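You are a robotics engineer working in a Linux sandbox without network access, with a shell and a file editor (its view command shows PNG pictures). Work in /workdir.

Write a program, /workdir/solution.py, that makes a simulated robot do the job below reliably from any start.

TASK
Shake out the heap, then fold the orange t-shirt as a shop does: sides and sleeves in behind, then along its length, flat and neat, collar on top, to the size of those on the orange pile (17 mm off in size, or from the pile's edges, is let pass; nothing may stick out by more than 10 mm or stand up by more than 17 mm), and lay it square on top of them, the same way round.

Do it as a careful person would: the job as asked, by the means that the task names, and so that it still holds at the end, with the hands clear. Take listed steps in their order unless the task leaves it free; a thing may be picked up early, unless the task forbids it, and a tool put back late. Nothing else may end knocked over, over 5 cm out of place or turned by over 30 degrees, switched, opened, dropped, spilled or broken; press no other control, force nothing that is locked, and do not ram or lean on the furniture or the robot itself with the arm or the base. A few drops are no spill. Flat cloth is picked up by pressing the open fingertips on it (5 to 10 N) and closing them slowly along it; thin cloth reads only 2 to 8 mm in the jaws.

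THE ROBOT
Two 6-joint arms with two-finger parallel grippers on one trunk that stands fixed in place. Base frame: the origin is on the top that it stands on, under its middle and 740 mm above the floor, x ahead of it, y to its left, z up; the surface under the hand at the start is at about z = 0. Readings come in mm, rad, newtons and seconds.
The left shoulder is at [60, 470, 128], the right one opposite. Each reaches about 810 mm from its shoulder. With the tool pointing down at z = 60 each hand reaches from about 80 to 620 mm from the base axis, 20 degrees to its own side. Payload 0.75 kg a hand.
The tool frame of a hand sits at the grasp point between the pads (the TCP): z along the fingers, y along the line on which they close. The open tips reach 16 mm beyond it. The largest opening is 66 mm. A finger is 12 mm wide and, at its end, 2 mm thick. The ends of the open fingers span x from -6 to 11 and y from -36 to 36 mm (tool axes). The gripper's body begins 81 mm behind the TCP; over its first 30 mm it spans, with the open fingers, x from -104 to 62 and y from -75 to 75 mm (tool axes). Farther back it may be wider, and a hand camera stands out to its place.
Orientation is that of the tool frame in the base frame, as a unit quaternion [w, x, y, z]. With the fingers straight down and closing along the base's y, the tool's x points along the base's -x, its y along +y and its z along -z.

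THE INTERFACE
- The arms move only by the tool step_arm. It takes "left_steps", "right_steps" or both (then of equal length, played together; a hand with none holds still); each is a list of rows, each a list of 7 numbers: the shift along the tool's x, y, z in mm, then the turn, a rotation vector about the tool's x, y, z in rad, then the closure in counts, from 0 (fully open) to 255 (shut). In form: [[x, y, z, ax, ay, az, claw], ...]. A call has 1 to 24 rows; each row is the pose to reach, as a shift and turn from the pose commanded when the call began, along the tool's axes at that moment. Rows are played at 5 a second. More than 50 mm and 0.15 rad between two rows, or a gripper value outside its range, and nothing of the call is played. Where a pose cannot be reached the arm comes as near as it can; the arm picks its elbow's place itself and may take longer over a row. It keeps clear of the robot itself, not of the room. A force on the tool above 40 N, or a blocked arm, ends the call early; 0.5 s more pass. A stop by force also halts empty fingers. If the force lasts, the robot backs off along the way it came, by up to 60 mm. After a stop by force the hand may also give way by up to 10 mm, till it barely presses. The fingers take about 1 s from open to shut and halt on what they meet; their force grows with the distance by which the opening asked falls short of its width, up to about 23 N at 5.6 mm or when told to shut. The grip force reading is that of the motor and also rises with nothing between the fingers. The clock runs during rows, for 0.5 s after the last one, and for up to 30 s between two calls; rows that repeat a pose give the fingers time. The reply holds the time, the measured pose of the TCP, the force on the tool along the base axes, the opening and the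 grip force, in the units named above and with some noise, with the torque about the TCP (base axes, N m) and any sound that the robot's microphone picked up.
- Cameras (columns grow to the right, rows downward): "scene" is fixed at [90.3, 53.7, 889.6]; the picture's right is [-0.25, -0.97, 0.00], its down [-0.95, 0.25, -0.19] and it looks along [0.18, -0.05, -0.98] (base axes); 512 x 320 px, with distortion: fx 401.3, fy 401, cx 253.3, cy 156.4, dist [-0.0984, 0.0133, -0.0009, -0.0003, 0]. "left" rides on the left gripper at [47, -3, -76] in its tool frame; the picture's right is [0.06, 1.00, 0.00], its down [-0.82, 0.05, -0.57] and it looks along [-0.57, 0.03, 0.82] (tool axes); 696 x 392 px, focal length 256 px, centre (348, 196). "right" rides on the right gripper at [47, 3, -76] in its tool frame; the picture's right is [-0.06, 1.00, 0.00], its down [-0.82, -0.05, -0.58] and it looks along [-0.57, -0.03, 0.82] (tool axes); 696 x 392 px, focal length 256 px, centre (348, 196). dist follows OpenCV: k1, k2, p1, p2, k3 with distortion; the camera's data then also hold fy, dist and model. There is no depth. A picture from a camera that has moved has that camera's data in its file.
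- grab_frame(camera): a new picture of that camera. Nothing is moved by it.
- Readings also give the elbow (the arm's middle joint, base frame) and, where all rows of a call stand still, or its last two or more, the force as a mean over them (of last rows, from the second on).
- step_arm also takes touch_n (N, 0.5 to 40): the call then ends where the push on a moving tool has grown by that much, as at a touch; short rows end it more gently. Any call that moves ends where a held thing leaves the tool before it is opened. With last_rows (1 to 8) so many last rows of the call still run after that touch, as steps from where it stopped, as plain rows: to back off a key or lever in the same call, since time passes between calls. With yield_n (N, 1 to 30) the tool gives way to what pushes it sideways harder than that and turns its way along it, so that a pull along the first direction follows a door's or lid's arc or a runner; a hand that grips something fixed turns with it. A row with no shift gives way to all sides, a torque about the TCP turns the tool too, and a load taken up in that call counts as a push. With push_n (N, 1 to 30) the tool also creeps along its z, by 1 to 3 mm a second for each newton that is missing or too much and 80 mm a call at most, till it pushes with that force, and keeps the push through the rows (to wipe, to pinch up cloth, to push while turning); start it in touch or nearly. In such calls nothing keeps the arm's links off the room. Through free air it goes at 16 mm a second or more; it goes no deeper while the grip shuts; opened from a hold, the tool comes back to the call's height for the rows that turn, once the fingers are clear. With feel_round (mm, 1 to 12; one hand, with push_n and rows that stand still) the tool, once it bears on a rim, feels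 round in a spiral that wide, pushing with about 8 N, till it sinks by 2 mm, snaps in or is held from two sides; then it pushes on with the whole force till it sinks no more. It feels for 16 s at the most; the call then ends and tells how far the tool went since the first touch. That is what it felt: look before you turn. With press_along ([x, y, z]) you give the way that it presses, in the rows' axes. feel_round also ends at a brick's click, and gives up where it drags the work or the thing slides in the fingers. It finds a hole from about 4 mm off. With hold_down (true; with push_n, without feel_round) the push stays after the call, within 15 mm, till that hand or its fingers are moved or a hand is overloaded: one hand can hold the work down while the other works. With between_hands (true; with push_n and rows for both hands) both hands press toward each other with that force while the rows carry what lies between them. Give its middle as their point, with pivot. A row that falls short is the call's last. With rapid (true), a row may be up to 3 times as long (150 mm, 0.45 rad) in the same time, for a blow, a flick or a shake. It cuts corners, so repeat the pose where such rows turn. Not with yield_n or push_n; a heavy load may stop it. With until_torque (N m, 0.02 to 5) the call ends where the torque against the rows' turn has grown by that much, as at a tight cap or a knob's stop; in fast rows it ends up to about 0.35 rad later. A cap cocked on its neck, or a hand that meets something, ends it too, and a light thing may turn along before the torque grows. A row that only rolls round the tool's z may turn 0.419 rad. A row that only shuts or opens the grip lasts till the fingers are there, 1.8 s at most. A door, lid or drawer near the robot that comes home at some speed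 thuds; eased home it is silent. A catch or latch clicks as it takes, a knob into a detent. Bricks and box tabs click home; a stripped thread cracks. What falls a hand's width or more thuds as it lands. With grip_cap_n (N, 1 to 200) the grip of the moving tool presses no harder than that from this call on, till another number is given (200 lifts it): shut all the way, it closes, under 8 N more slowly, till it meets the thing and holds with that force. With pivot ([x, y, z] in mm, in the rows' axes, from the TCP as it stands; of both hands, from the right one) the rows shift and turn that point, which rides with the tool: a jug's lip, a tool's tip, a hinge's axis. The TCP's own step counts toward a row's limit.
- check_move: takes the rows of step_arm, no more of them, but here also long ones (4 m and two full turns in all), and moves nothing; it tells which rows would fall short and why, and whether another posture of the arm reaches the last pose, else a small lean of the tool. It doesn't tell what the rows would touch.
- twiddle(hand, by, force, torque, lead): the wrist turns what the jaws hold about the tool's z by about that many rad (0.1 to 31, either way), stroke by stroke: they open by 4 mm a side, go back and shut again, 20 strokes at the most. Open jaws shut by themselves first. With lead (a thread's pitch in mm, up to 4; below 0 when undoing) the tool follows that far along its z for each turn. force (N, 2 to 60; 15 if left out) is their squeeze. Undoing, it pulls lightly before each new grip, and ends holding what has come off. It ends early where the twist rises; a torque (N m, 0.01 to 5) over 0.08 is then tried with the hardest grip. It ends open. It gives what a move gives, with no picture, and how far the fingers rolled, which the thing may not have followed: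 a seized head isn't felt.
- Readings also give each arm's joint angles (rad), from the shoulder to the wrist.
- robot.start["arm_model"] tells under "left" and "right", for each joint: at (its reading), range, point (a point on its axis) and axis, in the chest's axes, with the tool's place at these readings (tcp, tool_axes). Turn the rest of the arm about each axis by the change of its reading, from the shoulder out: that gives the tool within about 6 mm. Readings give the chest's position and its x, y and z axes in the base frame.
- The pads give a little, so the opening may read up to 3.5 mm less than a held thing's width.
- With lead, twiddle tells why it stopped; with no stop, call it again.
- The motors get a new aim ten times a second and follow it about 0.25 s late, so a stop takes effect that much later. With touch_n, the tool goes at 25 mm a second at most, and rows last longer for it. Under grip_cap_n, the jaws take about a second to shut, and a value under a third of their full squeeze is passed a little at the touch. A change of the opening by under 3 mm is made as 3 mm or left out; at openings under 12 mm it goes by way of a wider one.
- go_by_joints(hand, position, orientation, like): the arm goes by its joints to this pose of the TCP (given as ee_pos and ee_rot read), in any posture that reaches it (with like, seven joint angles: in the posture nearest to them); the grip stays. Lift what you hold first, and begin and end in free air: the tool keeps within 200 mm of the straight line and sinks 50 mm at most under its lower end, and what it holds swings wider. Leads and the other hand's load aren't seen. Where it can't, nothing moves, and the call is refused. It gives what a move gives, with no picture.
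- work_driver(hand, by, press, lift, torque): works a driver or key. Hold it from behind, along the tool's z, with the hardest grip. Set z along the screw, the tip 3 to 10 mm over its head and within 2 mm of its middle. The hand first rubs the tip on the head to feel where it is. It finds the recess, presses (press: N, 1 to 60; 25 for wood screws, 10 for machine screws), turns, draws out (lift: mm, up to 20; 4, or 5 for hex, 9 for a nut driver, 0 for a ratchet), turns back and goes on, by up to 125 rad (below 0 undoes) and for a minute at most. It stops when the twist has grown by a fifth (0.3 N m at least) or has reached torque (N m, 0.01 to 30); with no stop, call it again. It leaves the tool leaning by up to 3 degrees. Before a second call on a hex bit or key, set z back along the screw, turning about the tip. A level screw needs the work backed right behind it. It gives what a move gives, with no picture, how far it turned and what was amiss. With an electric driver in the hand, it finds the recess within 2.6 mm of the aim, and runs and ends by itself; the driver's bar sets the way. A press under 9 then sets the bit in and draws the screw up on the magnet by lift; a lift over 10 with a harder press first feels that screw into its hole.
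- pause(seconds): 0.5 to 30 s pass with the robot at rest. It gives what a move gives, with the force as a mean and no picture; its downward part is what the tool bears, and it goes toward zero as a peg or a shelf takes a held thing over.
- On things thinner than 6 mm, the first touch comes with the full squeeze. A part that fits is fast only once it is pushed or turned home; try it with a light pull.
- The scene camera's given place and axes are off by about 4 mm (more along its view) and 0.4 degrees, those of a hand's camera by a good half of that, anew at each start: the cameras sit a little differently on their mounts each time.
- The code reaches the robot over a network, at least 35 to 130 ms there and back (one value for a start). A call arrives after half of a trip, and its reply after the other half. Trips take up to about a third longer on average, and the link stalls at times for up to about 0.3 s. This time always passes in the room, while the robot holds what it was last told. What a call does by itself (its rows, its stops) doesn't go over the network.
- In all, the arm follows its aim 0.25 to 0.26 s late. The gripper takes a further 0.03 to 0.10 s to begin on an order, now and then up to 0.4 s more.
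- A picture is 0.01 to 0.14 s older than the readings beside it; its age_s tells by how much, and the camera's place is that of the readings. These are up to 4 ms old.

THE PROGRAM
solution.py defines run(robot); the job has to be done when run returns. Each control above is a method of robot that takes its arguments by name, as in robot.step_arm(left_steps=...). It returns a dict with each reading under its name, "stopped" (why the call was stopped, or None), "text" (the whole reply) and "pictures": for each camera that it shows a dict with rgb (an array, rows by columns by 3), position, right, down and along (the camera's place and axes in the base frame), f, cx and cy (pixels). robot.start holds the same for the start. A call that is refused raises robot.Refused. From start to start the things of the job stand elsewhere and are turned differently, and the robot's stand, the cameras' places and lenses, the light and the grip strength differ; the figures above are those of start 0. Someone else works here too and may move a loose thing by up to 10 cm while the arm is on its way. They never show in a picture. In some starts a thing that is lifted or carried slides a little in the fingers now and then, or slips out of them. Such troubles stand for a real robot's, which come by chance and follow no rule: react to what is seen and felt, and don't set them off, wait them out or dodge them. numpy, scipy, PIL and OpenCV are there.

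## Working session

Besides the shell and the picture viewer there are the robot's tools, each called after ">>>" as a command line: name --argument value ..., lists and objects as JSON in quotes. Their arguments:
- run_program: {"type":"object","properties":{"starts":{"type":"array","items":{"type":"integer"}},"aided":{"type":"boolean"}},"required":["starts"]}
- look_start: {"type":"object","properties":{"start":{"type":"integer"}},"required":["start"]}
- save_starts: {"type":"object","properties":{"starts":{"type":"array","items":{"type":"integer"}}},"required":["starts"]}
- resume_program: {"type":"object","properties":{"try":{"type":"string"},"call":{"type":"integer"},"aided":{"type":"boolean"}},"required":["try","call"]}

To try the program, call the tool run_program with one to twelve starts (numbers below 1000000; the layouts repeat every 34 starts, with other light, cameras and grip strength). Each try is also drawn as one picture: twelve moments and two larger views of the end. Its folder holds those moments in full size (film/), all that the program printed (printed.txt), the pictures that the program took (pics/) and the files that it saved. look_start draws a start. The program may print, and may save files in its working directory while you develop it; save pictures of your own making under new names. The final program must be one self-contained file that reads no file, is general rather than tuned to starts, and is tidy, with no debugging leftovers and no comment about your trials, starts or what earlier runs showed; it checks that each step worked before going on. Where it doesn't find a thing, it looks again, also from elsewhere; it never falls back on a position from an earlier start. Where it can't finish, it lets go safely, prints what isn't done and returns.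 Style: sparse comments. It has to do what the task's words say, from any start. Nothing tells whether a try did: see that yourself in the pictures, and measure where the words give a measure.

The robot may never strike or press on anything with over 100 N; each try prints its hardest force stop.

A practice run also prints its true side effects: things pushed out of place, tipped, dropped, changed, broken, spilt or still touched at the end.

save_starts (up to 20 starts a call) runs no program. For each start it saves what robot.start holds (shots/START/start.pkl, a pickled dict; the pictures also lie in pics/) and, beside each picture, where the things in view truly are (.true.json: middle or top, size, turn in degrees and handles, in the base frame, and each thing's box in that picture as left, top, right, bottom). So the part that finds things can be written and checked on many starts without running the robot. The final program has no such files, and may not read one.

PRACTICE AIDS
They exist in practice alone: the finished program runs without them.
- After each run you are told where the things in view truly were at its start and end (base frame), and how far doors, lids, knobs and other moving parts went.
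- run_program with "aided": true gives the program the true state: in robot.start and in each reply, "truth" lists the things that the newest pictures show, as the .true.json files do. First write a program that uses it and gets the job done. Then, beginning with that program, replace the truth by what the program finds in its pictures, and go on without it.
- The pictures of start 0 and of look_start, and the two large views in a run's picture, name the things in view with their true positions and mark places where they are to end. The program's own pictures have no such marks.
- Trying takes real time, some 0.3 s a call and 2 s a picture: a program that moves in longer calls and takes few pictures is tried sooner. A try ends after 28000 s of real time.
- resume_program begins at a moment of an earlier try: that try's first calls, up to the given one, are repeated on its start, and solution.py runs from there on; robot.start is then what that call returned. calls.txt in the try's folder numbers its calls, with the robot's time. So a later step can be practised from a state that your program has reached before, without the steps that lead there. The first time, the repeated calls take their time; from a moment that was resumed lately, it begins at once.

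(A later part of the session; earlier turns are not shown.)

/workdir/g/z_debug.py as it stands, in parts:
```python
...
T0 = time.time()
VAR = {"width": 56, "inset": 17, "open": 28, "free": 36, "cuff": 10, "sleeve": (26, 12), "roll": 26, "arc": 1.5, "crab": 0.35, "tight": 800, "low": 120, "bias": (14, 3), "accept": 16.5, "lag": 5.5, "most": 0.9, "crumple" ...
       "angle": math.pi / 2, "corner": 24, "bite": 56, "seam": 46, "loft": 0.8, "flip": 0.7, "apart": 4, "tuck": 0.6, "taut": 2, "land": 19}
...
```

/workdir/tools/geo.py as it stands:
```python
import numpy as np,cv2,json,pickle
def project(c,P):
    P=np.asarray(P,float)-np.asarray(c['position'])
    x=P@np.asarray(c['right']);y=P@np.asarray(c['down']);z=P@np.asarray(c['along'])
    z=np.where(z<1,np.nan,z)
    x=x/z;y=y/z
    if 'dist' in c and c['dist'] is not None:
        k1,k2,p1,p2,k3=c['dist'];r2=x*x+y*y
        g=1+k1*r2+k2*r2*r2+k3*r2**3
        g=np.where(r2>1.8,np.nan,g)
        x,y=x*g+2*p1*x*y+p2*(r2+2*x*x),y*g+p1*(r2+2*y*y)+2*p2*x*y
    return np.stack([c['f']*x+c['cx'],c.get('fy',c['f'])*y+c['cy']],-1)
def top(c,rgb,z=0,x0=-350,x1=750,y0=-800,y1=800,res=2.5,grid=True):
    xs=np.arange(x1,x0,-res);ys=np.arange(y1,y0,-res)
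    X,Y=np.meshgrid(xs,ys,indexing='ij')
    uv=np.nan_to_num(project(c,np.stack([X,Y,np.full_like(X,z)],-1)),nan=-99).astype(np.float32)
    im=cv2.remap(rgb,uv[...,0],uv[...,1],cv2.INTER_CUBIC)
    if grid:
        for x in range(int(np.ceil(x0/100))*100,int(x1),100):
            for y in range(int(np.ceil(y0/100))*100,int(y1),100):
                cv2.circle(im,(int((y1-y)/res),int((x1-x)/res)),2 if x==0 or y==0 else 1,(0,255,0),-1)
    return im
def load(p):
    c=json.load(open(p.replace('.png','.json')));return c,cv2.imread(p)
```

```bash
cd /workdir && sed -i 's/"most": 0.9/"most": 0.7/' g/z_debug.py && python3 tools/variants.py "{653:{},661:{},668:{},678:{},671:{},673:{},647:dict(crumple='left'),654:dict(crumple='right'),649:dict(fail='flap'),667:dict(fail='strip'),660:dict(fail='flat'),664:{}}" && python3 tools/build.py && cp -r g src/g_batch10 && sed -n 262,330p g/f_job.py && cat g/e_hands.py && OMP_NUM_THREADS=1 timeout 100 python3 tools/fake3.py 25 | tail -5
```

```text
                  *[hang(F.at(start * (1 - k**0.85), 136), 450 - 436 * k, F.yaw, 0.5 - 0.3 * k) for k in np.linspace(0.1, 1, 7)])
        self.release({"left": -F.v, "right": -F.u}, 26)

    def flat_shirt(self, guess):
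        """Looks at the shirt laid out. Gives its map, outline, frame, the collar's far point and how well the far half fits."""
        view, outline = self.look()
        F, fit = fit_shirt(view, guess)
        tag("flat")  # DEBUG
        log("fit", round(fit, 2), F.origin.round(), round(F.yaw, 2), "area", round(cv2.contourArea(outline.astype(np.float32)) / 1000))  # DEBUG
        if fit < 0.55:
            raise Failed("the shirt does not lie spread out")
        return view, outline, F, collar_point(outline, F, 52), fit

    def fold_line(self, view, outline, F, collar):
        """The ends of the line of the first fold, at the hem and on the shoulder."""
        side, out = seen(view.edge(F.at(90, 100), F.v, 65, 110), "the shirt's side")
        hem = seen(view.rim(side - 61 * out, -left_of(out), 160), "the hem")
        shoulder = outline[F.of(outline)[1] > F.of(collar)[1] + 15]
        return hem, shoulder[np.argmin(abs(norm(shoulder - collar) - VAR["seam"]))]

    def turn_over(self, view, hem, seam):
        """Lifts the shirt by the line of the first fold and lays it on its other face, the side and sleeve on top."""
        self.grab(view, line_sites(hem, seam, unit(seam - hem)), 40)
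        F, apart = self.folded_at, norm(self.span()) + VAR["line"]

        def line(t, z, lean):
            return {h: self.aim(h, xyz(F.at(15 + apart * (h == "left"), t), z), swung(tool(F.yaw - SIDE[h] * math.pi / 2, 0.3), F.v, lean)) for h in HANDS}

        far = 320
        while far > 150 and any(self.room.beyond(F.at(s, far)) > 0 or norm(xyz(F.at(s, far), 340) - SHOULDER[h]) > 790 for h, s in zip(HANDS, (400, 0))):
            far -= 5
        self.move(line(100, 385, 0.1))
        self.shake((0, 0, -70), (0, 0, 0), (0, 0, -70))
        self.move(line(far, 385, 0.5))
        self.move(*[line(far - (far + 77) * k**0.85, 350 - 324 * k, 0.5) for k in (0, *np.linspace(0, 1, 13))], rapid=True)
        self.settle({h: xyz(self.cmd[h].tip[:2] - 15 * F.v, 9) for h in HANDS})
        self.release({h: SIDE[h] * F.u for h in HANDS}, 34)
        log("apart", round(apart))  # DEBUG

    def first_fold(self):
        """Turns the shirt over until it lies flat and face down with its near side folded in."""
        view, outline, F, collar, fit = self.flat_shirt(self.spread_at)
        face_up = neckline(view, collar, F) > 0.02
        log("neckline", round(neckline(view, collar, F), 4))  # DEBUG
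        for _ in range(5):
            hem, seam = self.fold_line(view, outline, F, collar)
            log("line", np.round([F.of(p) for p in (hem, seam, collar)]).tolist(), "length", round(norm(hem - seam)))  # DEBUG
            self.turn_over(view, hem, seam)
            view, outline, F, collar, fit = self.flat_shirt(self.folded_at)
            # The sleeve folded in may hide the neckline, so what showed before the turn counts as well.
            face_up = not face_up or neckline(view, collar, F) > 0.04
            log("neckline", round(neckline(view, collar, F), 4))  # DEBUG
            if not face_up and fit > 0.72 and norm(hem - seam) > 385 and cv2.contourArea(outline.astype(np.float32)) > 96000:
                return view, outline
        raise Failed("the shirt does not come to lie flat and face down")

    def second_fold(self, view, outline):
        """Folds the far side and sleeve in. Gives a frame on the middle line of the strip."""
        near, out = seen(view.edge(self.folded_at.at(205, -30), -self.folded_at.v, 160, 130), "the first fold")
        F = Frame(near, angle_of(-out))
        s, t = F.of(outline)
        cuff = outline[np.argmax(t * (s > 30))]
        if F.of(cuff)[1] < 255:
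            raise Failed("the far sleeve does not lie out")
        hem = seen(view.edge(F.at(-100, 190), -F.u, 30, 170), "the hem")
        side = seen(view.edge(hem[0] + 60 * F.u, F.v, 45, 130), "the shirt's side")
        cuff = seen(view.rim(cuff - VAR["cuff"] * F.u - 60 * F.v, F.v, 80), "the cuff")
        sites = flap_sites(meet(hem, side) + 17 * F.u, cuff - 2 * F.v, F.v)
        log("hem corner", np.round(F.of(sites["right"].edge)), "cuff", np.round(F.of(cuff)))  # DEBUG


def seen(found, what):
    if found is None:
        raise Failed(f"{what} is not to be seen")
    return found


class Hands(Arms):
    """Takes hold of cloth, carries it and lets it go."""

    def __init__(self, robot):
        super().__init__(robot)
        self.room, self.holding, self.handled, self.laid = Room(), set(), False, False
        self.aim = self.room.aim
        # Where each hand's readings put a point, less where the scene camera puts it.
        self.offset = {h: vec(0, 0) for h in HANDS}

    def move(self, *legs, **options):
        """Plays the legs; where an arm falls short, it goes on with those that follow."""
        legs = [self.room.apart(leg) for leg in legs]

        def distance(leg):
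            return max(norm(self.tip(h) - leg[h].tip) for h in HANDS if h in leg)

        for attempt in range(3):
            arrived = self.go(*legs, **options)
            if any(self.opening(h) < 1.2 for h in self.holding):
                raise Failed("the shirt slipped out of a hand")
            if arrived or distance(legs[-1]) < 15:
                return
            if attempt and self.now["stopped"]:
                break
            legs = legs[np.argmin([distance(leg) for leg in legs]) + 1:] or legs[-1:]
        if distance(legs[-1]) > 30:
            raise Failed("an arm did not get where it should")

    def travel(self, poses, *then):
        """Goes through free air, each hand swinging round its shoulder and rolling the way that its wrist can."""
        n = 2 + int(max(norm(P.tip - self.cmd[h].tip) for h, P in poses.items()) / 90)
        legs = [{} for _ in range(n - 1)]
        for h, P in poses.items():
            ends = []
            for Q in (self.cmd[h], P):
                out = (Q.tip - SHOULDER[h])[:2]
                yaw = angle_of(out) + wrap(math.atan2(-Q.R[1, 0] - Q.R[0, 1], Q.R[1, 1] - Q.R[0, 0]) - angle_of(out))
                ends.append((vec(angle_of(out), norm(out), yaw), Pose(Q.tip, spin("ZY", -yaw, 0) @ Q.R, Q.grip)))
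            (a, A), (b, B) = ends
            for k, leg in enumerate(legs, 1):
                (bearing, radius, yaw), M = a + (b - a) * k / n, A.toward(B, k / n)
                z = max(M.tip[2], min(190, 100 + 50 * min(k, n - k))) if n > 4 else M.tip[2]
                leg[h] = self.room.clear(h, Pose(xyz(SHOULDER[h][:2] + radius * heading(bearing), z), spin("ZY", yaw, 0) @ M.R, P.grip))
        self.move(*legs, poses, *then)

    def park(self, hands=HANDS):
        poses = {h: Pose((300, 530 * SIDE[h], 250), tool(-0.9 * SIDE[h]), OPEN) for h in hands}
        poses = {h: P for h, P in poses.items() if norm(self.cmd[h].tip - P.tip) > 5}
        if poses:
            self.travel(poses)

    def settle(self, tips, tries=1):
        """Brings the fingertips as they are read to these places."""
        for attempt in range(tries):
            if attempt and all(norm((p - self.tip(h))[:2]) < 4 for h, p in tips.items()):
                break
            poses = {h: self.aim(h, self.cmd[h].tip + np.clip(p - self.tip(h), -30, 30), self.cmd[h].R) for h, p in tips.items()}
            self.go({**self.room.apart(poses), "n": 2})

    def hover(self, poses, height=24):
        legs = [{h: P.but(by=(0, 0, z)) for h, P in poses.items()} for z in (height + 20, height)]
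        if any(norm(self.cmd[h].tip - P.tip) > 90 for h, P in poses.items()):
            self.travel({h: self.aim(h, P.tip + (0, 0, 110), P.R, P.grip) for h, P in poses.items()}, *legs)
        else:
            self.move(*legs)
        # A press leaves the arm's aim at an unknown height, so take it anew from the readings.
        for h in poses:
            self.cmd[h] = self.cmd[h].but(by=(0, 0, self.tip(h)[2] - 3 - self.cmd[h].tip[2]))

    def locate(self, h, view, site, first):
        """Where the hand's own camera puts the site's edge point."""
        close = Map([Picture(self.picture(h))], view.z, view.half)
        if first:
            self.offset[h] = shift_between(view, close, site.edge, self.offset[h] / 2)
        edge, n = site.edge + self.offset[h], site.inward
        rim = close.edge(edge + 22 * n, -n, 8, 60)
        log("    align", h, np.round(self.offset[h]), "rim", rim and round((rim[0] - edge) @ n, 1))  # DEBUG
        return rim[0] if rim and abs((rim[0] - edge) @ n) < (6 if first else 30) else edge

    def press_and_shut(self, poses, force):
        """Presses the open fingertips down at these poses and shuts them slowly along what they rest on."""
        options, above = {"push_n": force}, {}
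        for h, P in poses.items():
            up = P.R[:, 2] / P.R[2, 2]
            if len(poses) == 1:
                up, options["press_along"] = vec(0, 0, 1), -self.cmd[h].R[2]
            above[h] = P.but(by=13 * up + xyz(np.clip(self.cmd[h].tip - self.tip(h), -6, 6), 0))
        legs = [{**above, "n": 2}, {**above, "n": 6}]
        for k in range(1, 10):
            t = min(k / 7, 1)
            legs.append({h: P.but(by=t * vec(0, 0, -33 * (1 - P.grip / SHUT) * abs(P.R[2, 1])) + 0.8 * (-1) ** k * P.R[:, 0],
                                  grip=P.grip + t * (SHUT - P.grip)) for h, P in above.items()})
        if not self.go(*legs, **options):
            self.go({**{h: self.cmd[h].but(grip=SHUT, by=(0, 0, -6)) for h in poses}, "n": 2})

    def grab(self, view, sites, lift=30):
        """Grips at the sites and lifts. Gives, by hand, the edge point beside the tips and how far inside it they shut."""
        todo, grips = dict(sites), {}
        for attempt in range(3):
            ways = {h: todo[h].ways() if h in todo else leanings(self.cmd[h].tip, self.cmd[h].R, most=0) for h in sites}
            if self.room.strain(ways).min() > 150:
                raise Failed("the cloth lies out of reach")
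            poses = {h: P.but(grip=counts(todo[h].width)) for h, P in self.room.best(ways).items() if h in todo}
            self.hover({h: P.but(by=xyz(self.offset[h], 0)) for h, P in poses.items()})
            edges = {h: self.locate(h, view, s, attempt == 0) if view else s.edge + self.offset[h] for h, s in todo.items()}
            self.press_and_shut({h: P.but(by=xyz(edges[h] - todo[h].edge, 0)) for h, P in poses.items()}, 5 + attempt)
            for h, s in todo.items():
                depth = (self.tip(h)[:2] - edges[h]) @ s.inward
                grips[h] = self.tip(h)[:2] - depth * s.inward, depth
            self.go({h: within_reach(h, Pose(xyz(self.cmd[h].tip, s.z + lift), self.cmd[h].R)) for h, s in todo.items()})
            for h in todo:  # DEBUG
                self.picture(h)  # DEBUG
                log("GRIP", h, "op", self.opening(h), "in", round(grips[h][1]), "side", round((grips[h][0] - edges[h]) @ left_of(todo[h].inward)))  # DEBUG
            self.holding |= {h for h, s in todo.items() if self.opening(h) >= (s.thick if attempt < 2 else 1.2)}
            todo = {h: s for h, s in todo.items() if h not in self.holding}
            if not todo:
                return grips
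            for h, s in todo.items():
                s.width, s.depth, s.lean = min(s.width + 6, 64), s.depth + (12 if self.opening(h) >= 1.2 else 4), (0.3, 0.0, 0.0)[attempt]
                if s.facing:
                    along = left_of(s.inward)
                    s.edge = s.edge + 8 * np.sign((corner(view, s.edge, 45) - s.edge) @ along) * along
            partly = [h for h in todo if self.opening(h) >= 1.2]
            if partly:
                self.move({h: self.cmd[h].but(by=(0, 0, 14 - lift)) for h in partly})
                self.release({h: -todo[h].inward for h in partly})
        raise Failed("the fingers did not get the cloth")

    def release(self, outward, width=32, back=32):
        """Opens the jaws, the lower finger staying where it is, and draws them out level."""
        self.holding -= set(outward)
        opened = {h: self.cmd[h].but(grip=counts(width), by=xyz(3 * d, 0) + 0.4 * width * self.cmd[h].R[2, 1] * self.cmd[h].R[:, 1])
                  for h, d in outward.items()}
        clear = {}
        for h, P in opened.items():
            tip = P.tip + xyz(back * outward[h], 10)
            if self.room.off_board(tip[:2]) < 22:
                tip[2] = max(tip[2], np.interp(self.room.off_board(tip[:2]), (0, 22), (72, 35)))
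            clear[h] = self.aim(h, tip, P.R, P.grip)
        self.go({**opened, "n": 2}, self.room.apart({**clear, "n": 3}))
        self.rise(outward)

    def let_go(self, hands):
        self.holding -= set(hands)
        self.go({**{h: self.cmd[h].but(grip=OPEN, by=(0, 0, 3)) for h in hands}, "n": 2})
        self.rise(hands)

    def brace(self, hands):
        """Raises the aims by as much as the arms would sink at their next move."""
        sink = {h: norm((self.cmd[h].tip - SHOULDER[h])[:2]) / 29 + self.tip(h)[2] - self.cmd[h].tip[2] for h in hands}
        self.go({h: self.cmd[h].but(by=(0, 0, max(z, 0))) for h, z in sink.items()})

    def rise(self, hands):
        up = {}
        for h in hands:
            P = self.cmd[h]
            out = (P.tip - SHOULDER[h])[:2]
            up[h] = self.aim(h, P.tip + xyz(unit(out) * np.interp(norm(out), (120, 170, 700, 770), (50, 0, 0, -60)), 90), P.R, P.grip)
        self.go(self.room.apart(up))

    def shake(self, *shifts):
        top = {h: self.cmd[h] for h in HANDS}
        self.move(*[{h: P.but(by=by) for h, P in top.items()} for by in (*shifts, (0, 0, 0), (0, 0, 0))], rapid=True)

    def span(self):
        return (self.tip("left") - self.tip("right")) * (1, 1, 0)

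    def stretch(self, limit, step):
        """Draws the hands apart until they stay behind their aim as the cloth pulls; gives the distance that it allows."""
        def widen(by):
            self.move({h: self.cmd[h].but(by=SIDE[h] * by / 2 * unit(self.span())) for h in HANDS})
            return by

        apart, least = norm((self.cmd["left"].tip - self.cmd["right"].tip)[:2]), math.inf
        while apart < limit - 1:
            apart += widen(min(30 if least == math.inf else step, limit - apart))
            behind = apart - norm(self.span())
            log("    stretch", round(apart), round(behind, 1), self.opening("left"), self.opening("right"))  # DEBUG
            if behind > least + VAR["lag"]:
                return apart + widen(-12)
            least = min(least, behind)
        return apart
      towed: right -8 row 2 [[-151.0, 51.0, 67.0]]
      towed: right -12 row 0 [[-151.0, 51.0, 88.0]]
      landed: right -18 row 1 [[-148.0, 54.0, 98.0]]
      landed: right -4 row 1 [[-150.0, 24.0, 198.0]]
      landed: right -37 row 2 [[-67.0, 27.0, 202.0]]
```

>>> run_program --starts '[653,661,668,678,671,673,647,654,649,667,660,664]' --aided true

```text
start 653: the program ran to its end; ended at 300 s after 166 calls; force stops 0; side effects: none; picture: runs/035_start653/film.png
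truly, at the start (base frame, mm): orange t-shirt middle [65.0, -168.0, 32.0], its own corners (two of the hem, then the upper outer ends) [[143.0, -151.0, 1.0], [72.0, -170.0, 1.0], [0.0, -77.0, 1.0], [131.0, -235.0, 1.0]], the middle of its top edge [-22.0, -158.0, 5.0], 21% lying open; folded orange t-shirt middle [315.0, 154.0, 39.0], turned 83.0 degrees; folded orange t-shirt middle [305.0, 157.0, 18.0], turned 81.0 degrees; shirt board middle [317.0, 149.0, 4.0], turned 82.0 degrees
truly, at the end (base frame, mm): orange t-shirt middle [280.0, -227.0, 6.0], its own corners (two of the hem, then the upper outer ends) [[256.0, -458.0, 6.0], [356.0, -394.0, 2.0], [478.0, -98.0, 2.0], [272.0, -118.0, 13.0]], the middle of its top edge [220.0, -42.0, 2.0], 71% lying open; folded orange t-shirt middle [315.0, 154.0, 39.0], turned 83.0 degrees
Trouble: the shirt does not lie spread out.

start 661: the program ran to its end; ended at 351 s after 201 calls; force stops 0; side effects: none; picture: runs/035_start661/film.png
truly, at the start (base frame, mm): orange t-shirt middle [56.0, -200.0, 32.0], its own corners (two of the hem, then the upper outer ends) [[135.0, -210.0, 1.0], [62.0, -204.0, 1.0], [27.0, -93.0, 1.0], [96.0, -286.0, 1.0]], the middle of its top edge [-22.0, -161.0, 5.0], 21% lying open; folded orange t-shirt middle [252.0, 191.0, 39.0], turned 107.0 degrees; folded orange t-shirt middle [242.0, 180.0, 18.0], turned 104.0 degrees; shirt board middle [256.0, 187.0, 4.0], turned 106.0 degrees
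truly, at the end (base frame, mm): orange t-shirt middle [410.0, -125.0, 12.0], its own corners (two of the hem, then the upper outer ends) [[386.0, -232.0, 12.0], [393.0, -208.0, 6.0], [425.0, 122.0, 4.0], [271.0, -277.0, 4.0]], the middle of its top edge [322.0, -18.0, 2.0], 46% lying open; folded orange t-shirt middle [252.0, 191.0, 39.0], turned 107.0 degrees; folded orange t-shirt middle [242.0, 180.0, 18.0], turned 104.0 degrees; shirt board middle [256.0, 187.0, 4.0], turned 106.0 degrees
Trouble: the shirt is not folded neatly.
Trouble: the shirt slipped out of a hand.

start 668: the program ran to its end; ended at 315 s after 173 calls; force stops 0; side effects: none; picture: runs/035_start668/film.png
truly, at the start (base frame, mm): orange t-shirt middle [110.0, -161.0, 32.0], its own corners (two of the hem, then the upper outer ends) [[186.0, -184.0, 1.0], [115.0, -166.0, 1.0], [99.0, -50.0, 1.0], [135.0, -252.0, 1.0]], the middle of its top edge [39.0, -110.0, 5.0], 21% lying open; folded orange t-shirt middle [331.0, 136.0, 39.0], turned 77.0 degrees; folded orange t-shirt middle [322.0, 137.0, 18.0], turned 74.0 degrees; shirt board middle [333.0, 131.0, 4.0], turned 76.0 degrees
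truly, at the end (base frame, mm): orange t-shirt middle [202.0, -218.0, 5.0], its own corners (two of the hem, then the upper outer ends) [[285.0, -481.0, 5.0], [382.0, -257.0, 1.0], [263.0, 27.0, 8.0], [52.0, -259.0, 27.0]], the middle of its top edge [45.0, -102.0, 2.0], 87% lying open
Trouble: the shirt does not come to lie flat and face down.

start 678: the program ran to its end; ended at 294 s after 174 calls; force stops 0; side effects: none; picture: runs/035_start678/film.png
truly, at the start (base frame, mm): orange t-shirt middle [81.0, -203.0, 32.0], its own corners (two of the hem, then the upper outer ends) [[161.0, -197.0, 1.0], [88.0, -206.0, 1.0], [29.0, -105.0, 1.0], [139.0, -279.0, 1.0]], the middle of its top edge [-4.0, -183.0, 5.0], 21% lying open; folded orange t-shirt middle [352.0, 156.0, 39.0], turned 65.0 degrees; folded orange t-shirt middle [343.0, 152.0, 18.0], turned 63.0 degrees; shirt board middle [352.0, 151.0, 4.0], turned 64.0 degrees
truly, at the end (base frame, mm): orange t-shirt middle [324.0, -189.0, 13.0], its own corners (two of the hem, then the upper outer ends) [[354.0, -252.0, 11.0], [473.0, -309.0, 7.0], [150.0, -282.0, 1.0], [293.0, -141.0, 28.0]], the middle of its top edge [226.0, -38.0, 2.0], 48% lying open; folded orange t-shirt middle [352.0, 156.0, 39.0], turned 65.0 degrees; folded orange t-shirt middle [343.0, 152.0, 18.0], turned 63.0 degrees
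Trouble: the shirt does not lie spread out.

start 671: the program ran to its end; ended at 320 s after 182 calls; force stops 1, the hardest at 48 N; side effects: none; picture: runs/035_start671/film.png
truly, at the start (base frame, mm): orange t-shirt middle [206.0, 87.0, 32.0], its own corners (two of the hem, then the upper outer ends) [[129.0, 67.0, 1.0], [199.0, 88.0, 1.0], [274.0, -1.0, 1.0], [137.0, 152.0, 1.0]], the middle of its top edge [293.0, 81.0, 5.0], 21% lying open
truly, at the end (base frame, mm): orange t-shirt middle [317.0, 70.0, 13.0], its own corners (two of the hem, then the upper outer ends) [[406.0, 253.0, 2.0], [365.0, 157.0, 11.0], [257.0, -153.0, 8.0], [213.0, 225.0, 6.0]], the middle of its top edge [214.0, -29.0, 7.0], 46% lying open
Trouble: an arm did not get where it should.
Trouble: the shirt does not lie spread out.

start 673: the program ran to its end; ended at 236 s after 144 calls; force stops 0; side effects: none; picture: runs/035_start673/film.png
truly, at the start (base frame, mm): orange t-shirt middle [205.0, 22.0, 32.0], its own corners (two of the hem, then the upper outer ends) [[127.0, 32.0, 1.0], [199.0, 26.0, 1.0], [236.0, -85.0, 1.0], [165.0, 107.0, 1.0]], the middle of its top edge [284.0, -16.0, 5.0], 21% lying open
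truly, at the end (base frame, mm): orange t-shirt middle [-91.0, -246.0, 61.0], its own corners (two of the hem, then the upper outer ends) [[9.0, -197.0, 55.0], [5.0, -302.0, 61.0], [-100.0, -196.0, 59.0], [-78.0, -307.0, 64.0]], the middle of its top edge [21.0, -284.0, 62.0], 28% lying open

start 647: the program ran to its end; ended at 324 s after 181 calls; force stops 0; side effects: none; picture: runs/035_start647/film.png
truly, at the start (base frame, mm): orange t-shirt middle [114.0, 34.0, 32.0], its own corners (two of the hem, then the upper outer ends) [[191.0, 16.0, 1.0], [119.0, 29.0, 1.0], [94.0, 143.0, 1.0], [145.0, -56.0, 1.0]], the middle of its top edge [39.0, 80.0, 5.0], 21% lying open; folded orange t-shirt middle [345.0, 298.0, 39.0], turned 71.0 degrees; folded orange t-shirt middle [335.0, 295.0, 18.0], turned 69.0 degrees; shirt board middle [346.0, 292.0, 4.0], turned 70.0 degrees
truly, at the end (base frame, mm): orange t-shirt middle [261.0, -135.0, 4.0], its own corners (two of the hem, then the upper outer ends) [[47.0, -291.0, 13.0], [341.0, -398.0, 11.0], [523.0, -94.0, 4.0], [137.0, -11.0, 1.0]], the middle of its top edge [314.0, 54.0, 2.0], 94% lying open; folded orange t-shirt middle [331.0, 306.0, 39.0], turned 68.0 degrees; folded orange t-shirt middle [322.0, 302.0, 18.0], turned 66.0 degrees; shirt board middle [332.0, 301.0, 4.0], turned 67.0 degrees
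Trouble: the shirt does not lie spread out.
Trouble: the shirt does not lie spread out.

start 654: the program ran to its end; ended at 425 s after 268 calls; force stops 0; side effects: none; picture: runs/035_start654/film.png
truly, at the start (base frame, mm): orange t-shirt middle [235.0, 5.0, 32.0], its own corners (two of the hem, then the upper outer ends) [[155.0, 9.0, 1.0], [228.0, 9.0, 1.0], [274.0, -99.0, 1.0], [188.0, 87.0, 1.0]], the middle of its top edge [316.0, -26.0, 5.0], 21% lying open; folded orange t-shirt middle [-18.0, -229.0, 39.0], turned -90.0 degrees; folded orange t-shirt middle [-8.0, -226.0, 18.0], turned -92.0 degrees
truly, at the end (base frame, mm): orange t-shirt middle [333.0, -18.0, 16.0], its own corners (two of the hem, then the upper outer ends) [[466.0, 151.0, 13.0], [364.0, 35.0, 38.0], [252.0, -8.0, 3.0], [251.0, -79.0, 4.0]], the middle of its top edge [291.0, -153.0, 19.0], 37% lying open
Trouble: the shirt stands 20 mm out over the pile.
Trouble: the fingers did not get the cloth.

start 649: the program ran to its end; ended at 384 s after 232 calls; force stops 0; side effects: none; picture: runs/035_start649/film.png
truly, at the start (base frame, mm): orange t-shirt middle [389.0, 28.0, 32.0], its own corners (two of the hem, then the upper outer ends) [[313.0, 4.0, 1.0], [382.0, 29.0, 1.0], [462.0, -57.0, 1.0], [317.0, 89.0, 1.0]], the middle of its top edge [477.0, 26.0, 5.0], 21% lying open; folded orange t-shirt middle [150.0, -202.0, 39.0], turned -83.0 degrees; folded orange t-shirt middle [162.0, -193.0, 18.0], turned -85.0 degrees; shirt board middle [147.0, -198.0, 4.0], turned -84.0 degrees
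truly, at the end (base frame, mm): orange t-shirt middle [128.0, -197.0, 61.0], its own corners (two of the hem, then the upper outer ends) [[219.0, -143.0, 58.0], [213.0, -249.0, 60.0], [136.0, -175.0, 55.0], [160.0, -253.0, 64.0]], the middle of its top edge [241.0, -188.0, 51.0], 29% lying open; folded orange t-shirt middle [150.0, -202.0, 39.0], turned -83.0 degrees; folded orange t-shirt middle [162.0, -193.0, 18.0], turned -85.0 degrees
Trouble: experiment.

start 667: the program ran to its end; ended at 309 s after 186 calls; force stops 0; side effects: none; picture: runs/035_start667/film.png
truly, at the start (base frame, mm): orange t-shirt middle [126.0, 95.0, 32.0], its own corners (two of the hem, then the upper outer ends) [[205.0, 107.0, 1.0], [133.0, 92.0, 1.0], [66.0, 188.0, 1.0], [190.0, 24.0, 1.0]], the middle of its top edge [40.0, 108.0, 5.0], 21% lying open; folded orange t-shirt middle [309.0, 376.0, 39.0], turned 110.0 degrees; folded orange t-shirt middle [301.0, 367.0, 18.0], turned 108.0 degrees; shirt board middle [314.0, 373.0, 4.0], turned 109.0 degrees
truly, at the end (base frame, mm): orange t-shirt middle [430.0, -135.0, 15.0], its own corners (two of the hem, then the upper outer ends) [[540.0, -285.0, 2.0], [382.0, -318.0, 2.0], [263.0, -18.0, 10.0], [425.0, -99.0, 5.0]], the middle of its top edge [368.0, 8.0, 13.0], 44% lying open; folded orange t-shirt middle [309.0, 376.0, 39.0], turned 110.0 degrees; folded orange t-shirt middle [301.0, 367.0, 18.0], turned 108.0 degrees; shirt board middle [314.0, 373.0, 4.0], turned 109.0 degrees
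Trouble: experiment.
Trouble: the shirt slipped out of a hand.

start 660: the program ran to its end; ended at 326 s after 186 calls; force stops 0; side effects: none; picture: runs/035_start660/film.png
truly, at the start (base frame, mm): orange t-shirt middle [393.0, 85.0, 32.0], its own corners (two of the hem, then the upper outer ends) [[322.0, 49.0, 1.0], [385.0, 85.0, 1.0], [478.0, 13.0, 1.0], [311.0, 133.0, 1.0]], the middle of its top edge [479.0, 98.0, 5.0], 21% lying open; folded orange t-shirt middle [190.0, -245.0, 39.0], turned -82.0 degrees; folded orange t-shirt middle [202.0, -235.0, 18.0], turned -85.0 degrees; shirt board middle [187.0, -241.0, 4.0], turned -83.0 degrees
truly, at the end (base frame, mm): orange t-shirt middle [274.0, 119.0, 6.0], its own corners (two of the hem, then the upper outer ends) [[109.0, 332.0, 5.0], [399.0, 353.0, 2.0], [452.0, 46.0, 7.0], [152.0, 31.0, 6.0]], the middle of its top edge [287.0, -73.0, 2.0], 90% lying open; folded orange t-shirt middle [190.0, -245.0, 39.0], turned -82.0 degrees; folded orange t-shirt middle [202.0, -235.0, 18.0], turned -85.0 degrees; shirt board middle [187.0, -241.0, 4.0], turned -83.0 degrees
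Trouble: experiment.
Trouble: the shirt does not lie spread out.
Trouble: the shirt slipped out of a hand.

start 664: the program ran to its end; ended at 217 s after 135 calls; force stops 0; side effects: none; picture: runs/035_start664/film.png
truly, at the start (base frame, mm): orange t-shirt middle [197.0, 24.0, 32.0], its own corners (two of the hem, then the upper outer ends) [[118.0, 13.0, 1.0], [190.0, 27.0, 1.0], [255.0, -70.0, 1.0], [135.0, 96.0, 1.0]], the middle of its top edge [283.0, 10.0, 5.0], 20% lying open; folded orange t-shirt middle [-3.0, -210.0, 39.0], turned -84.0 degrees; folded orange t-shirt middle [9.0, -201.0, 18.0], turned -86.0 degrees; shirt board middle [-6.0, -206.0, 4.0], turned -85.0 degrees
truly, at the end (base frame, mm): orange t-shirt middle [-8.0, -217.0, 62.0], its own corners (two of the hem, then the upper outer ends) [[73.0, -162.0, 60.0], [75.0, -240.0, 58.0], [14.0, -189.0, 61.0], [28.0, -260.0, 73.0]], the middle of its top edge [102.0, -203.0, 51.0], 28% lying open
```

```bash
cd /workdir && for d in runs/035_*; do echo "=== $d"; grep -E "^(==|TROUBLE|fit|line|size|neckline|over|hem corner|apart|GRIP)" $d/log.txt | tr '\n' ';' | sed 's/== /\n  /g' | cut -c1-260 | grep -vE "^  (towing|rolling|rolled|dragged)"; done | cut -c1-230 | head -230
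```

```text
=== runs/035_start647
GRIP left op 8.0 in 1 side 1;
  heap 5;GRIP left op 6.8 in 19 side -1;GRIP right op 4.6 in 19 side 0;
  dropped 6;GRIP left op 4.2 in 13 side 1;GRIP right op 4.2 in 10 side -3;
  flat 7;fit 0.37 [ 266. -323.] -0.46 area 53;TROUBLE the shirt does not lie spread out;
  heap 10;GRIP right op 3.4 in 19 side -1;
  heap 11;GRIP left op 3.0 in 20 side -1;GRIP right op 3.0 in 20 side -3;
  dropped 12;GRIP left op 2.3 in 12 side -3;GRIP right op 2.3 in 16 side -1;
  flat 13;fit 0.57 [ 241. -345.] -0.05 area 97;neckline 0.0;line [[10.0, 86.0], [409.0, 130.0], [403.0, 84.0]] length 402;GRIP right op 3.0 in 14 side -3;GRIP left op 3.4 in 16 side 0;apart 373;
  flat 14;fit 0.49 [ 348. -311.] 0.38 area 93;TROUBLE the shirt does not lie spread out;
  heap 16;GRIP left op 4.6 in 18 side -3;GRIP right op 2.7 in 16 side 6;
  dropped 17;GRIP left op 2.3 in 13 side -1;GRIP right op 2.3 in 13 side -5;
  flat 18;
=== runs/035_start649

  heap 4;GRIP left op 4.4 in 16 side -1;GRIP right op 3.7 in 20 side 2;
  dropped 5;GRIP left op 3.7 in 14 side -3;GRIP right op 2.7 in 15 side 2;
  flat 6;fit 0.85 [ 221. -373.] -0.25 area 137;neckline 0.0523;line [[2.0, 89.0], [406.0, 78.0], [426.0, 38.0]] length 404;GRIP right op 5.4 in 19 side -1;GRIP left op 3.7 in 17 side 1;apart 383;
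  flat 7;fit 0.85 [ 407. -361.] 0.43 area 107;neckline 0.0036;hem corner [-192.  236.] cuff [ 86. 321.];GRIP right op 2.7 in 13 side 0;GRIP left op 3.4 in 14 side 4;
  flap 8;TROUBLE experiment;
  heap 10;GRIP left op 4.4 in 21 side -4;GRIP right op 3.7 in 23 side -1;
  dropped 11;GRIP left op 4.1 in 18 side 3;GRIP right op 3.7 in 21 side -1;
  dropped 12;GRIP left op 3.1 in 14 side -2;GRIP right op 3.7 in 14 side 2;
  flat 13;fit 0.87 [ 227. -379.] -0.21 area 137;neckline 0.0763;line [[2.0, 90.0], [410.0, 92.0], [432.0, 52.0]] length 408;GRIP right op 3.7 in 20 side -1;GRIP left op 4.8 in 18 side 2;apart 385;
  flat 14;fit 0.87 [ 408. -361.] 0.41 area 106;neckline 0.0;hem corner [-185.  237.] cuff [101. 317.];GRIP right op 2.4 in 13 side -1;GRIP left op 2.4 in 13 side 3;
  flap 15;
  strip 16;size 429 180 stray 3 17 [ 414. -354.] 0.48;GRIP left op 2.7 in 24 side 4;GRIP right op 3.7 in 20 side 2;
  folded 20;
  stack 21;size 215 184 stray 6 2 [227.   8.] -3.04;GRIP left op 7.5 in 21 side 2;GRIP right op 7.1 in 21 side 1;
  towed 22;
  towed 23;
  towed 27;
  landed 28;
  laid 29;over [  5. -10.  14.  12.];
  end 30;
=== runs/035_start653

  heap 4;GRIP right op 3.7 in 17 side 2;
  heap 5;GRIP left op 4.3 in 19 side 4;GRIP right op 3.4 in 18 side -3;
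  dropped 6;GRIP left op 3.7 in 21 side -2;GRIP right op 3.7 in 16 side -3;
  dropped 7;GRIP left op 2.2 in 10 side 2;GRIP right op 4.3 in 13 side 0;
  flat 8;fit 0.51 [ 206. -371.] -0.44 area 92;TROUBLE the shirt does not lie spread out;
  heap 10;GRIP left op 3.1 in 19 side 0;GRIP right op 1.9 in 17 side -2;
  dropped 11;GRIP left op 4.0 in 22 side 0;GRIP right op 2.2 in 9 side 1;
  dropped 12;GRIP left op 3.1 in 16 side -3;GRIP right op 2.2 in 21 side -3;
  flat 13;fit 0.76 [ 197. -380.] -0.31 area 127;neckline 0.01;line [[2.0, 90.0], [401.0, 85.0], [419.0, 43.0]] length 399;GRIP right op 3.1 in 18 side -6;GRIP left op 3.7 in 16 side 0;apart 367;
  flat 14;
=== runs/035_start654
GRIP right op 6.7 in 1 side -1;
  heap 5;GRIP left op 3.7 in 20 side -4;GRIP right op 0.0 in 18 side 0;GRIP right op 6.7 in 22 side -1;
  dropped 6;GRIP left op 4.4 in 21 side -5;GRIP right op 5.5 in 15 side 0;
  dropped 7;GRIP left op 5.2 in 21 side 2;GRIP right op 1.9 in 20 side 0;
  dropped 8;GRIP left op 2.2 in 14 side -2;GRIP right op 2.2 in 15 side 2;
  flat 9;fit 0.85 [ 260. -364.] -0.18 area 134;neckline 0.0619;line [[2.0, 92.0], [412.0, 77.0], [432.0, 37.0]] length 411;GRIP right op 3.7 in 19 side -1;GRIP left op 4.1 in 18 side -3;apart 378;
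  flat 10;fit 0.8 [ 234. -309.] 0.01 area 107;neckline 0.0;hem corner [-184.  222.] cuff [111. 320.];GRIP right op 2.6 in 13 side -2;GRIP left op 2.2 in 12 side 6;
  flap 11;
  strip 12;size 434 183 stray 2 2 [ 260. -321.] 0.08;GRIP left op 2.6 in 17 side -3;GRIP right op 3.3 in 18 side 2;
  folded 16;
  stack 17;size 234 187 stray 6 2 [236.  62.] -3.09;GRIP left op 7.8 in 24 side -3;GRIP right op 7.4 in 21 side 2;
  towed 18;
  towed 19;
  towed 23;
  landed 24;
  laid 25;over [ 1. -1. 20.  8.];
  end 26;TROUBLE the shirt stands 20 mm out over the pile;GRIP left op 0.0 in 2 side 1;GRIP left op 0.0 in 5 side 1;GRIP left op 0.0 in 10 side 1;TROUBLE the fingers did not get the cloth;GRIP left op 0.0 in 1 side 1;GRIP left op 
  heap 28;GRIP left op 4.8 in 21 side -1;GRIP right op 2.6 in 18 side 1;
  dropped 29;
=== runs/035_start660

  heap 4;GRIP left op 3.1 in 24 side 4;GRIP right op 2.4 in 19 side 2;
  dropped 5;GRIP left op 2.8 in 13 side -1;GRIP right op 1.4 in 14 side 1;
  flat 6;TROUBLE experiment;
  heap 8;GRIP left op 4.5 in 18 side 0;GRIP right op 2.4 in 17 side 0;
  dropped 9;GRIP left op 7.7 in 16 side -2;GRIP right op 4.2 in 17 side 1;
  flat 10;fit 0.6 [ 263. -344.] -0.18 area 60;neckline 0.0627;line [[-5.0, 96.0], [297.0, 120.0], [269.0, 84.0]] length 303;GRIP right op 3.8 in 19 side -1;GRIP left op 3.8 in 20 side 4;apart 280;
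  flat 11;fit 0.41 [ 419. -358.] 0.42 area 86;TROUBLE the shirt does not lie spread out;
  heap 13;GRIP left op 2.8 in 17 side -1;GRIP right op 4.5 in 18 side -1;
  dropped 14;GRIP left op 3.5 in 19 side 4;GRIP right op 2.4 in 18 side 4;TROUBLE the shirt slipped out of a hand;
  heap 16;GRIP left op 2.8 in 18 side 5;GRIP right op 6.3 in 18 side -1;
  dropped 17;GRIP left op 2.4 in 12 side -1;GRIP right op 1.8 in 13 side -1;
  flat 18;
=== runs/035_start661

  heap 4;GRIP left op 3.4 in 19 side 1;GRIP right op 3.5 in 18 side -2;
  dropped 5;GRIP left op 2.2 in 15 side -2;GRIP right op 2.3 in 13 side 0;
  flat 6;fit 0.76 [ 196. -383.] -0.18 area 127;neckline 0.0034;line [[14.0, 90.0], [406.0, 78.0], [426.0, 38.0]] length 392;GRIP right op 4.9 in 18 side -1;GRIP left op 3.6 in 17 side 0;apart 357;
  flat 7;fit 0.61 [ 255. -408.] 0.07 area 98;neckline 0.0167;line [[11.0, 72.0], [392.0, 65.0], [406.0, 21.0]] length 381;GRIP right op 6.2 in 18 side -1;GRIP left op 3.2 in 17 side -1;apart 336;
  flat 8;fit 0.82 [ 269. -469.] 0.14 area 97;neckline 0.0;line [[3.0, 86.0], [406.0, 78.0], [426.0, 37.0]] length 402;GRIP right op 4.5 in 18 side -2;GRIP left op 3.2 in 17 side -1;apart 364;
  flat 9;fit 0.82 [ 272. -391.] 0.21 area 105;neckline 0.0;line [[3.0, 85.0], [407.0, 77.0], [426.0, 35.0]] length 403;GRIP right op 3.0 in 18 side -1;GRIP left op 4.5 in 16 side -1;apart 371;
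  flat 10;fit 0.74 [ 308. -424.] 0.33 area 101;neckline 0.0;hem corner [-198.  251.] cuff [ 55. 283.];GRIP right op 2.3 in 13 side -1;GRIP left op 4.3 in 11 side 4;
  flap 11;
  strip 12;size 425 135 stray 14 14 [ 299. -407.] 0.2;TROUBLE the shirt is not folded neatly;
  heap 14;GRIP left op 3.5 in 19 side 2;GRIP right op 3.8 in 19 side 1;
  dropped 15;GRIP left op 4.5 in 21 side -1;GRIP right op 4.5 in 17 side -3;TROUBLE the shirt slipped out of a hand;
  heap 17;GRIP left op 4.5 in 20 side 2;GRIP right op 6.4 in 16 side -3;
  dropped 18;
=== runs/035_start664

  heap 4;GRIP left op 2.4 in 19 side 4;GRIP right op 3.2 in 18 side 4;
  dropped 5;GRIP left op 3.9 in 14 side -2;GRIP right op 1.9 in 15 side 1;
  flat 6;fit 0.83 [ 221. -341.] -0.3 area 135;neckline 0.0482;line [[1.0, 90.0], [411.0, 90.0], [434.0, 51.0]] length 410;GRIP right op 3.2 in 19 side 0;GRIP left op 4.2 in 21 side 0;apart 379;
  flat 7;fit 0.89 [ 256. -309.] 0.1 area 105;neckline 0.0038;hem corner [-177.  231.] cuff [ 98. 318.];GRIP right op 2.5 in 13 side -1;GRIP left op 2.4 in 12 side 7;
  flap 8;
  strip 9;size 429 172 stray 2 1 [ 263. -305.] 0.1;GRIP left op 3.5 in 21 side -3;GRIP right op 2.6 in 17 side 4;
  folded 13;
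  stack 14;size 219 178 stray 3 2 [238.  56.] 3.13;GRIP left op 6.8 in 22 side -1;GRIP right op 6.7 in 19 side 1;
  towed 15;
  towed 16;
  towed 20;
  landed 21;
  laid 22;over [10. -2.  3. -4.];
  end 23;
=== runs/035_start667

  heap 4;GRIP left op 2.4 in 19 side 1;GRIP right op 3.8 in 19 side 0;
  dropped 5;GRIP left op 3.5 in 13 side -2;GRIP right op 2.4 in 15 side 1;
  flat 6;fit 0.8 [ 244. -358.] -0.17 area 133;neckline 0.0;line [[1.0, 88.0], [411.0, 70.0], [428.0, 28.0]] length 411;GRIP right op 2.4 in 18 side -1;GRIP left op 3.1 in 16 side 0;apart 391;
  flat 7;fit 0.87 [ 294. -327.] 0.21 area 107;neckline 0.0308;line [[-0.0, 89.0], [413.0, 74.0], [431.0, 32.0]] length 413;GRIP right op 4.5 in 19 side -1;GRIP left op 3.1 in 16 side -1;apart 400;
  flat 8;fit 0.91 [ 273. -313.] 0.2 area 109;neckline 0.0;hem corner [-154.  248.] cuff [149. 321.];GRIP right op 2.4 in 14 side -1;GRIP left op 2.4 in 12 side 3;
  flap 9;
  strip 10;TROUBLE experiment;
  heap 12;GRIP left op 2.4 in 19 side 0;GRIP right op 4.2 in 18 side -1;
  dropped 13;GRIP left op 2.8 in 15 side -4;GRIP right op 4.2 in 20 side -3;
  dropped 14;GRIP left op 3.5 in 15 side -1;GRIP right op 4.2 in 20 side 0;TROUBLE the shirt slipped out of a hand;
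  heap 16;GRIP left op 2.4 in 18 side -2;GRIP right op 7.7 in 20 side -1;
  dropped 17;
=== runs/035_start668

  heap 4;GRIP left op 3.2 in 13 side 3;GRIP right op 3.5 in 19 side -1;
  dropped 5;GRIP left op 2.6 in 13 side -2;GRIP right op 2.9 in 13 side 0;
  flat 6;fit 0.57 [ 152. -395.] -0.52 area 122;neckline 0.0297;line [[-1.0, 95.0], [359.0, 71.0], [369.0, 25.0]] length 361;GRIP right op 4.1 in 18 side -1;GRIP left op 3.8 in 15 side 2;apart 327;
  flat 7;fit 0.56 [ 312. -428.] 0.26 area 93;neckline 0.0067;line [[9.0, 88.0], [370.0, 65.0], [381.0, 20.0]] length 362;GRIP right op 6.4 in 16 side -3;GRIP left op 2.9 in 17 side -3;apart 333;
  flat 8;fit 0.79 [ 334. -488.] 0.33 area 103;neckline 0.0;line [[2.0, 86.0], [407.0, 77.0], [426.0, 34.0]] length 405;GRIP right op 3.2 in 18 side -2;GRIP left op 4.1 in 17 side -2;apart 376;
  flat 9;fit 0.69 [ 323. -420.] 0.34 area 103;neckline 0.023;line [[2.0, 73.0], [404.0, 65.0], [418.0, 20.0]] length 402;GRIP right op 2.0 in 18 side -3;GRIP left op 2.9 in 15 side -2;GRIP right op 3.8 in 30 side -3;apart 361;
  flat 10;fit 0.7 [ 334. -461.] 0.44 area 98;neckline 0.0;line [[3.0, 73.0], [396.0, 106.0], [425.0, 70.0]] length 395;GRIP right op 2.9 in 18 side -3;GRIP left op 4.6 in 16 side -3;apart 369;
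  flat 11;fit 0.58 [ 332. -443.] 0.49 area 87;neckline 0.0;TROUBLE the shirt does not come to lie flat and face down;
  heap 13;GRIP left op 2.3 in 17 side -3;GRIP right op 3.5 in 19 side -2;
  dropped 14;GRIP left op 2.3 in 15 side -1;GRIP right op 2.3 in 13 side 1;
  flat 15;
=== runs/035_start671

  heap 4;GRIP left op 3.0 in 18 side -3;GRIP right op 2.8 in 16 side -8;
  dropped 5;GRIP left op 2.6 in 14 side -1;GRIP right op 2.8 in 13 side 3;
  flat 6;fit 0.84 [ 245. -346.] -0.12 area 139;neckline 0.0606;line [[2.0, 86.0], [409.0, 91.0], [432.0, 52.0]] length 406;GRIP right op 3.4 in 19 side 1;GRIP left op 3.6 in 20 side -3;apart 383;
  flat 7;fit 0.83 [ 224. -283.] 0.01 area 111;neckline 0.0;hem corner [-170.  236.] cuff [132. 337.];GRIP right op 2.3 in 13 side -1;GRIP left op 2.3 in 12 side 6;
  flap 8;
  strip 9;size 439 178 stray 2 2 [ 243. -291.] 0.14;GRIP left op 3.7 in 22 side -2;GRIP right op 3.5 in 18 side -1;
  folded 13;
  stack 14;size 219 188 stray 1 2 [176. 104.] 3.12;TROUBLE an arm did not get where it should;
  heap 16;GRIP left op 7.6 in 17 side -1;GRIP right op 3.0 in 18 side 4;
  dropped 17;GRIP left op 5.8 in 16 side 2;GRIP right op 3.4 in 15 side -3;
  flat 18;fit 0.35 [ 233. -333.] -0.25 area 53;TROUBLE the shirt does not lie spread out;
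  heap 20;GRIP right op 2.8 in 19 side 0;
  heap 21;GRIP left op 2.6 in 20 side 1;GRIP right op 2.2 in 16 side 0;
  dropped 22;
=== runs/035_start673

  heap 4;GRIP left op 3.8 in 20 side 0;GRIP right op 2.2 in 14 side -2;
  dropped 5;GRIP left op 2.2 in 14 side -2;GRIP right op 2.7 in 16 side 2;
  flat 6;fit 0.85 [ 203. -371.] -0.22 area 135;neckline 0.0588;line [[2.0, 88.0], [412.0, 85.0], [433.0, 45.0]] length 409;GRIP right op 3.1 in 19 side -1;GRIP left op 4.3 in 20 side -1;apart 390;
  flat 7;fit 0.93 [ 249. -310.] 0.17 area 107;neckline 0.0046;hem corner [-196.  246.] cuff [ 93. 323.];GRIP right op 2.1 in 13 side -1;GRIP left op 3.0 in 13 side 3;
  flap 8;
  strip 9;size 430 174 stray 12 11 [ 248. -314.] 0.17;GRIP left op 2.9 in 22 side 1;GRIP right op 3.6 in 18 side 3;
  folded 13;
  stack 14;size 218 192 stray 1 3 [179. 100.] -3.12;GRIP left op 6.8 in 23 side -1;GRIP right op 6.2 in 20 side 3;
  towed 15;
  towed 16;
  towed 20;
  landed 21;
  alone 23;
  laid 24;over [ 13. -15.   6.  11.];
  end 25;
=== runs/035_start678

  heap 4;GRIP left op 2.3 in 20 side 1;GRIP right op 2.2 in 18 side -2;
  dropped 5;GRIP left op 2.1 in 15 side -2;GRIP right op 3.8 in 16 side 0;
  flat 6;fit 0.67 [ 190. -408.] -0.16 area 127;neckline 0.0032;line [[13.0, 80.0], [405.0, 102.0], [430.0, 63.0]] length 392;GRIP right op 3.5 in 19 side -1;GRIP left op 4.8 in 18 side -1;apart 362;
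  flat 7;fit 0.66 [  51. -341.] -0.39 area 103;neckline 0.0073;line [[-2.0, 74.0], [397.0, 64.0], [408.0, 20.0]] length 399;GRIP right op 2.3 in 19 side -1;GRIP left op 3.4 in 18 side -1;apart 379;
  flat 8;fit 0.63 [ 136. -365.] 0.22 area 100;neckline 0.0;line [[-1.0, 79.0], [399.0, 106.0], [427.0, 69.0]] length 401;GRIP right op 2.3 in 18 side -1;GRIP left op 2.7 in 17 side -2;apart 383;
  flat 9;fit 0.4 [ -27. -351.] -0.4 area 73;TROUBLE the shirt does not lie spread out;
  heap 11;GRIP left op 3.9 in 21 side 1;GRIP right op 3.6 in 19 side 1;
  dropped 12;GRIP left op 4.3 in 19 side -1;GRIP right op 2.9 in 19 side -1;
  dropped 13;GRIP left op 2.3 in 19 side -2;GRIP right op 4.4 in 20 side -2;
  dropped 14;
```

```bash
cd /workdir && cat tools/grid2.py; cat tools/lg.py
```

```text
import sys; sys.path.insert(0,'/workdir/tools')
from geo import *; from mont import mont; import glib
# grid2.py 'pat,pat' 'tag,tag#1' x0 x1 y0 y1 res cols
want=sys.argv[2].split(','); a=[float(v) for v in sys.argv[3:]];ims=[];lab=[]
for d in [d for p in sys.argv[1].split(',') for d in glib.runs(p)]:
    T=glib.tags(d)
    for t in want:
        t,_,n=t.partition('#');ks=[x for x in T if x[0]==t]
        if ks and len(ks)>int(n or 0):
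            _,f,tr=ks[int(n or 0)];c=glib.cam(f,glib.mirrored(d))
            ims.append(top(c,c['rgb'][...,::-1].copy(),a[6] if len(a)>6 else 0,*a[:5])); lab.append(d.split('start')[-1]+' '+t+n+' '+tr.split('top ')[-1])
mont(ims,int(a[5]),'/workdir/view/a.png',lab)
import sys,re
# lg.py dir t0 t1 [truth]
t=0
for l in open(sys.argv[1]+'/log.txt'):
    m=re.match(r'\[t=([\d.]+)',l)
    if m: t=float(m.group(1))
    if float(sys.argv[2])<=t<=float(sys.argv[3]) and (len(sys.argv)>4 or not l.startswith('    truth')): print(re.sub(r' r=\d+','',l.rstrip())[:230])
```

```bash
cd /workdir && python3 tools/grid2.py '035_start653,035_start661,035_start668,035_start678' 'dropped,flat,flat#1,flat#2,flat#3' -100 650 -650 320 2.6 5
```

```text
(no output)
```

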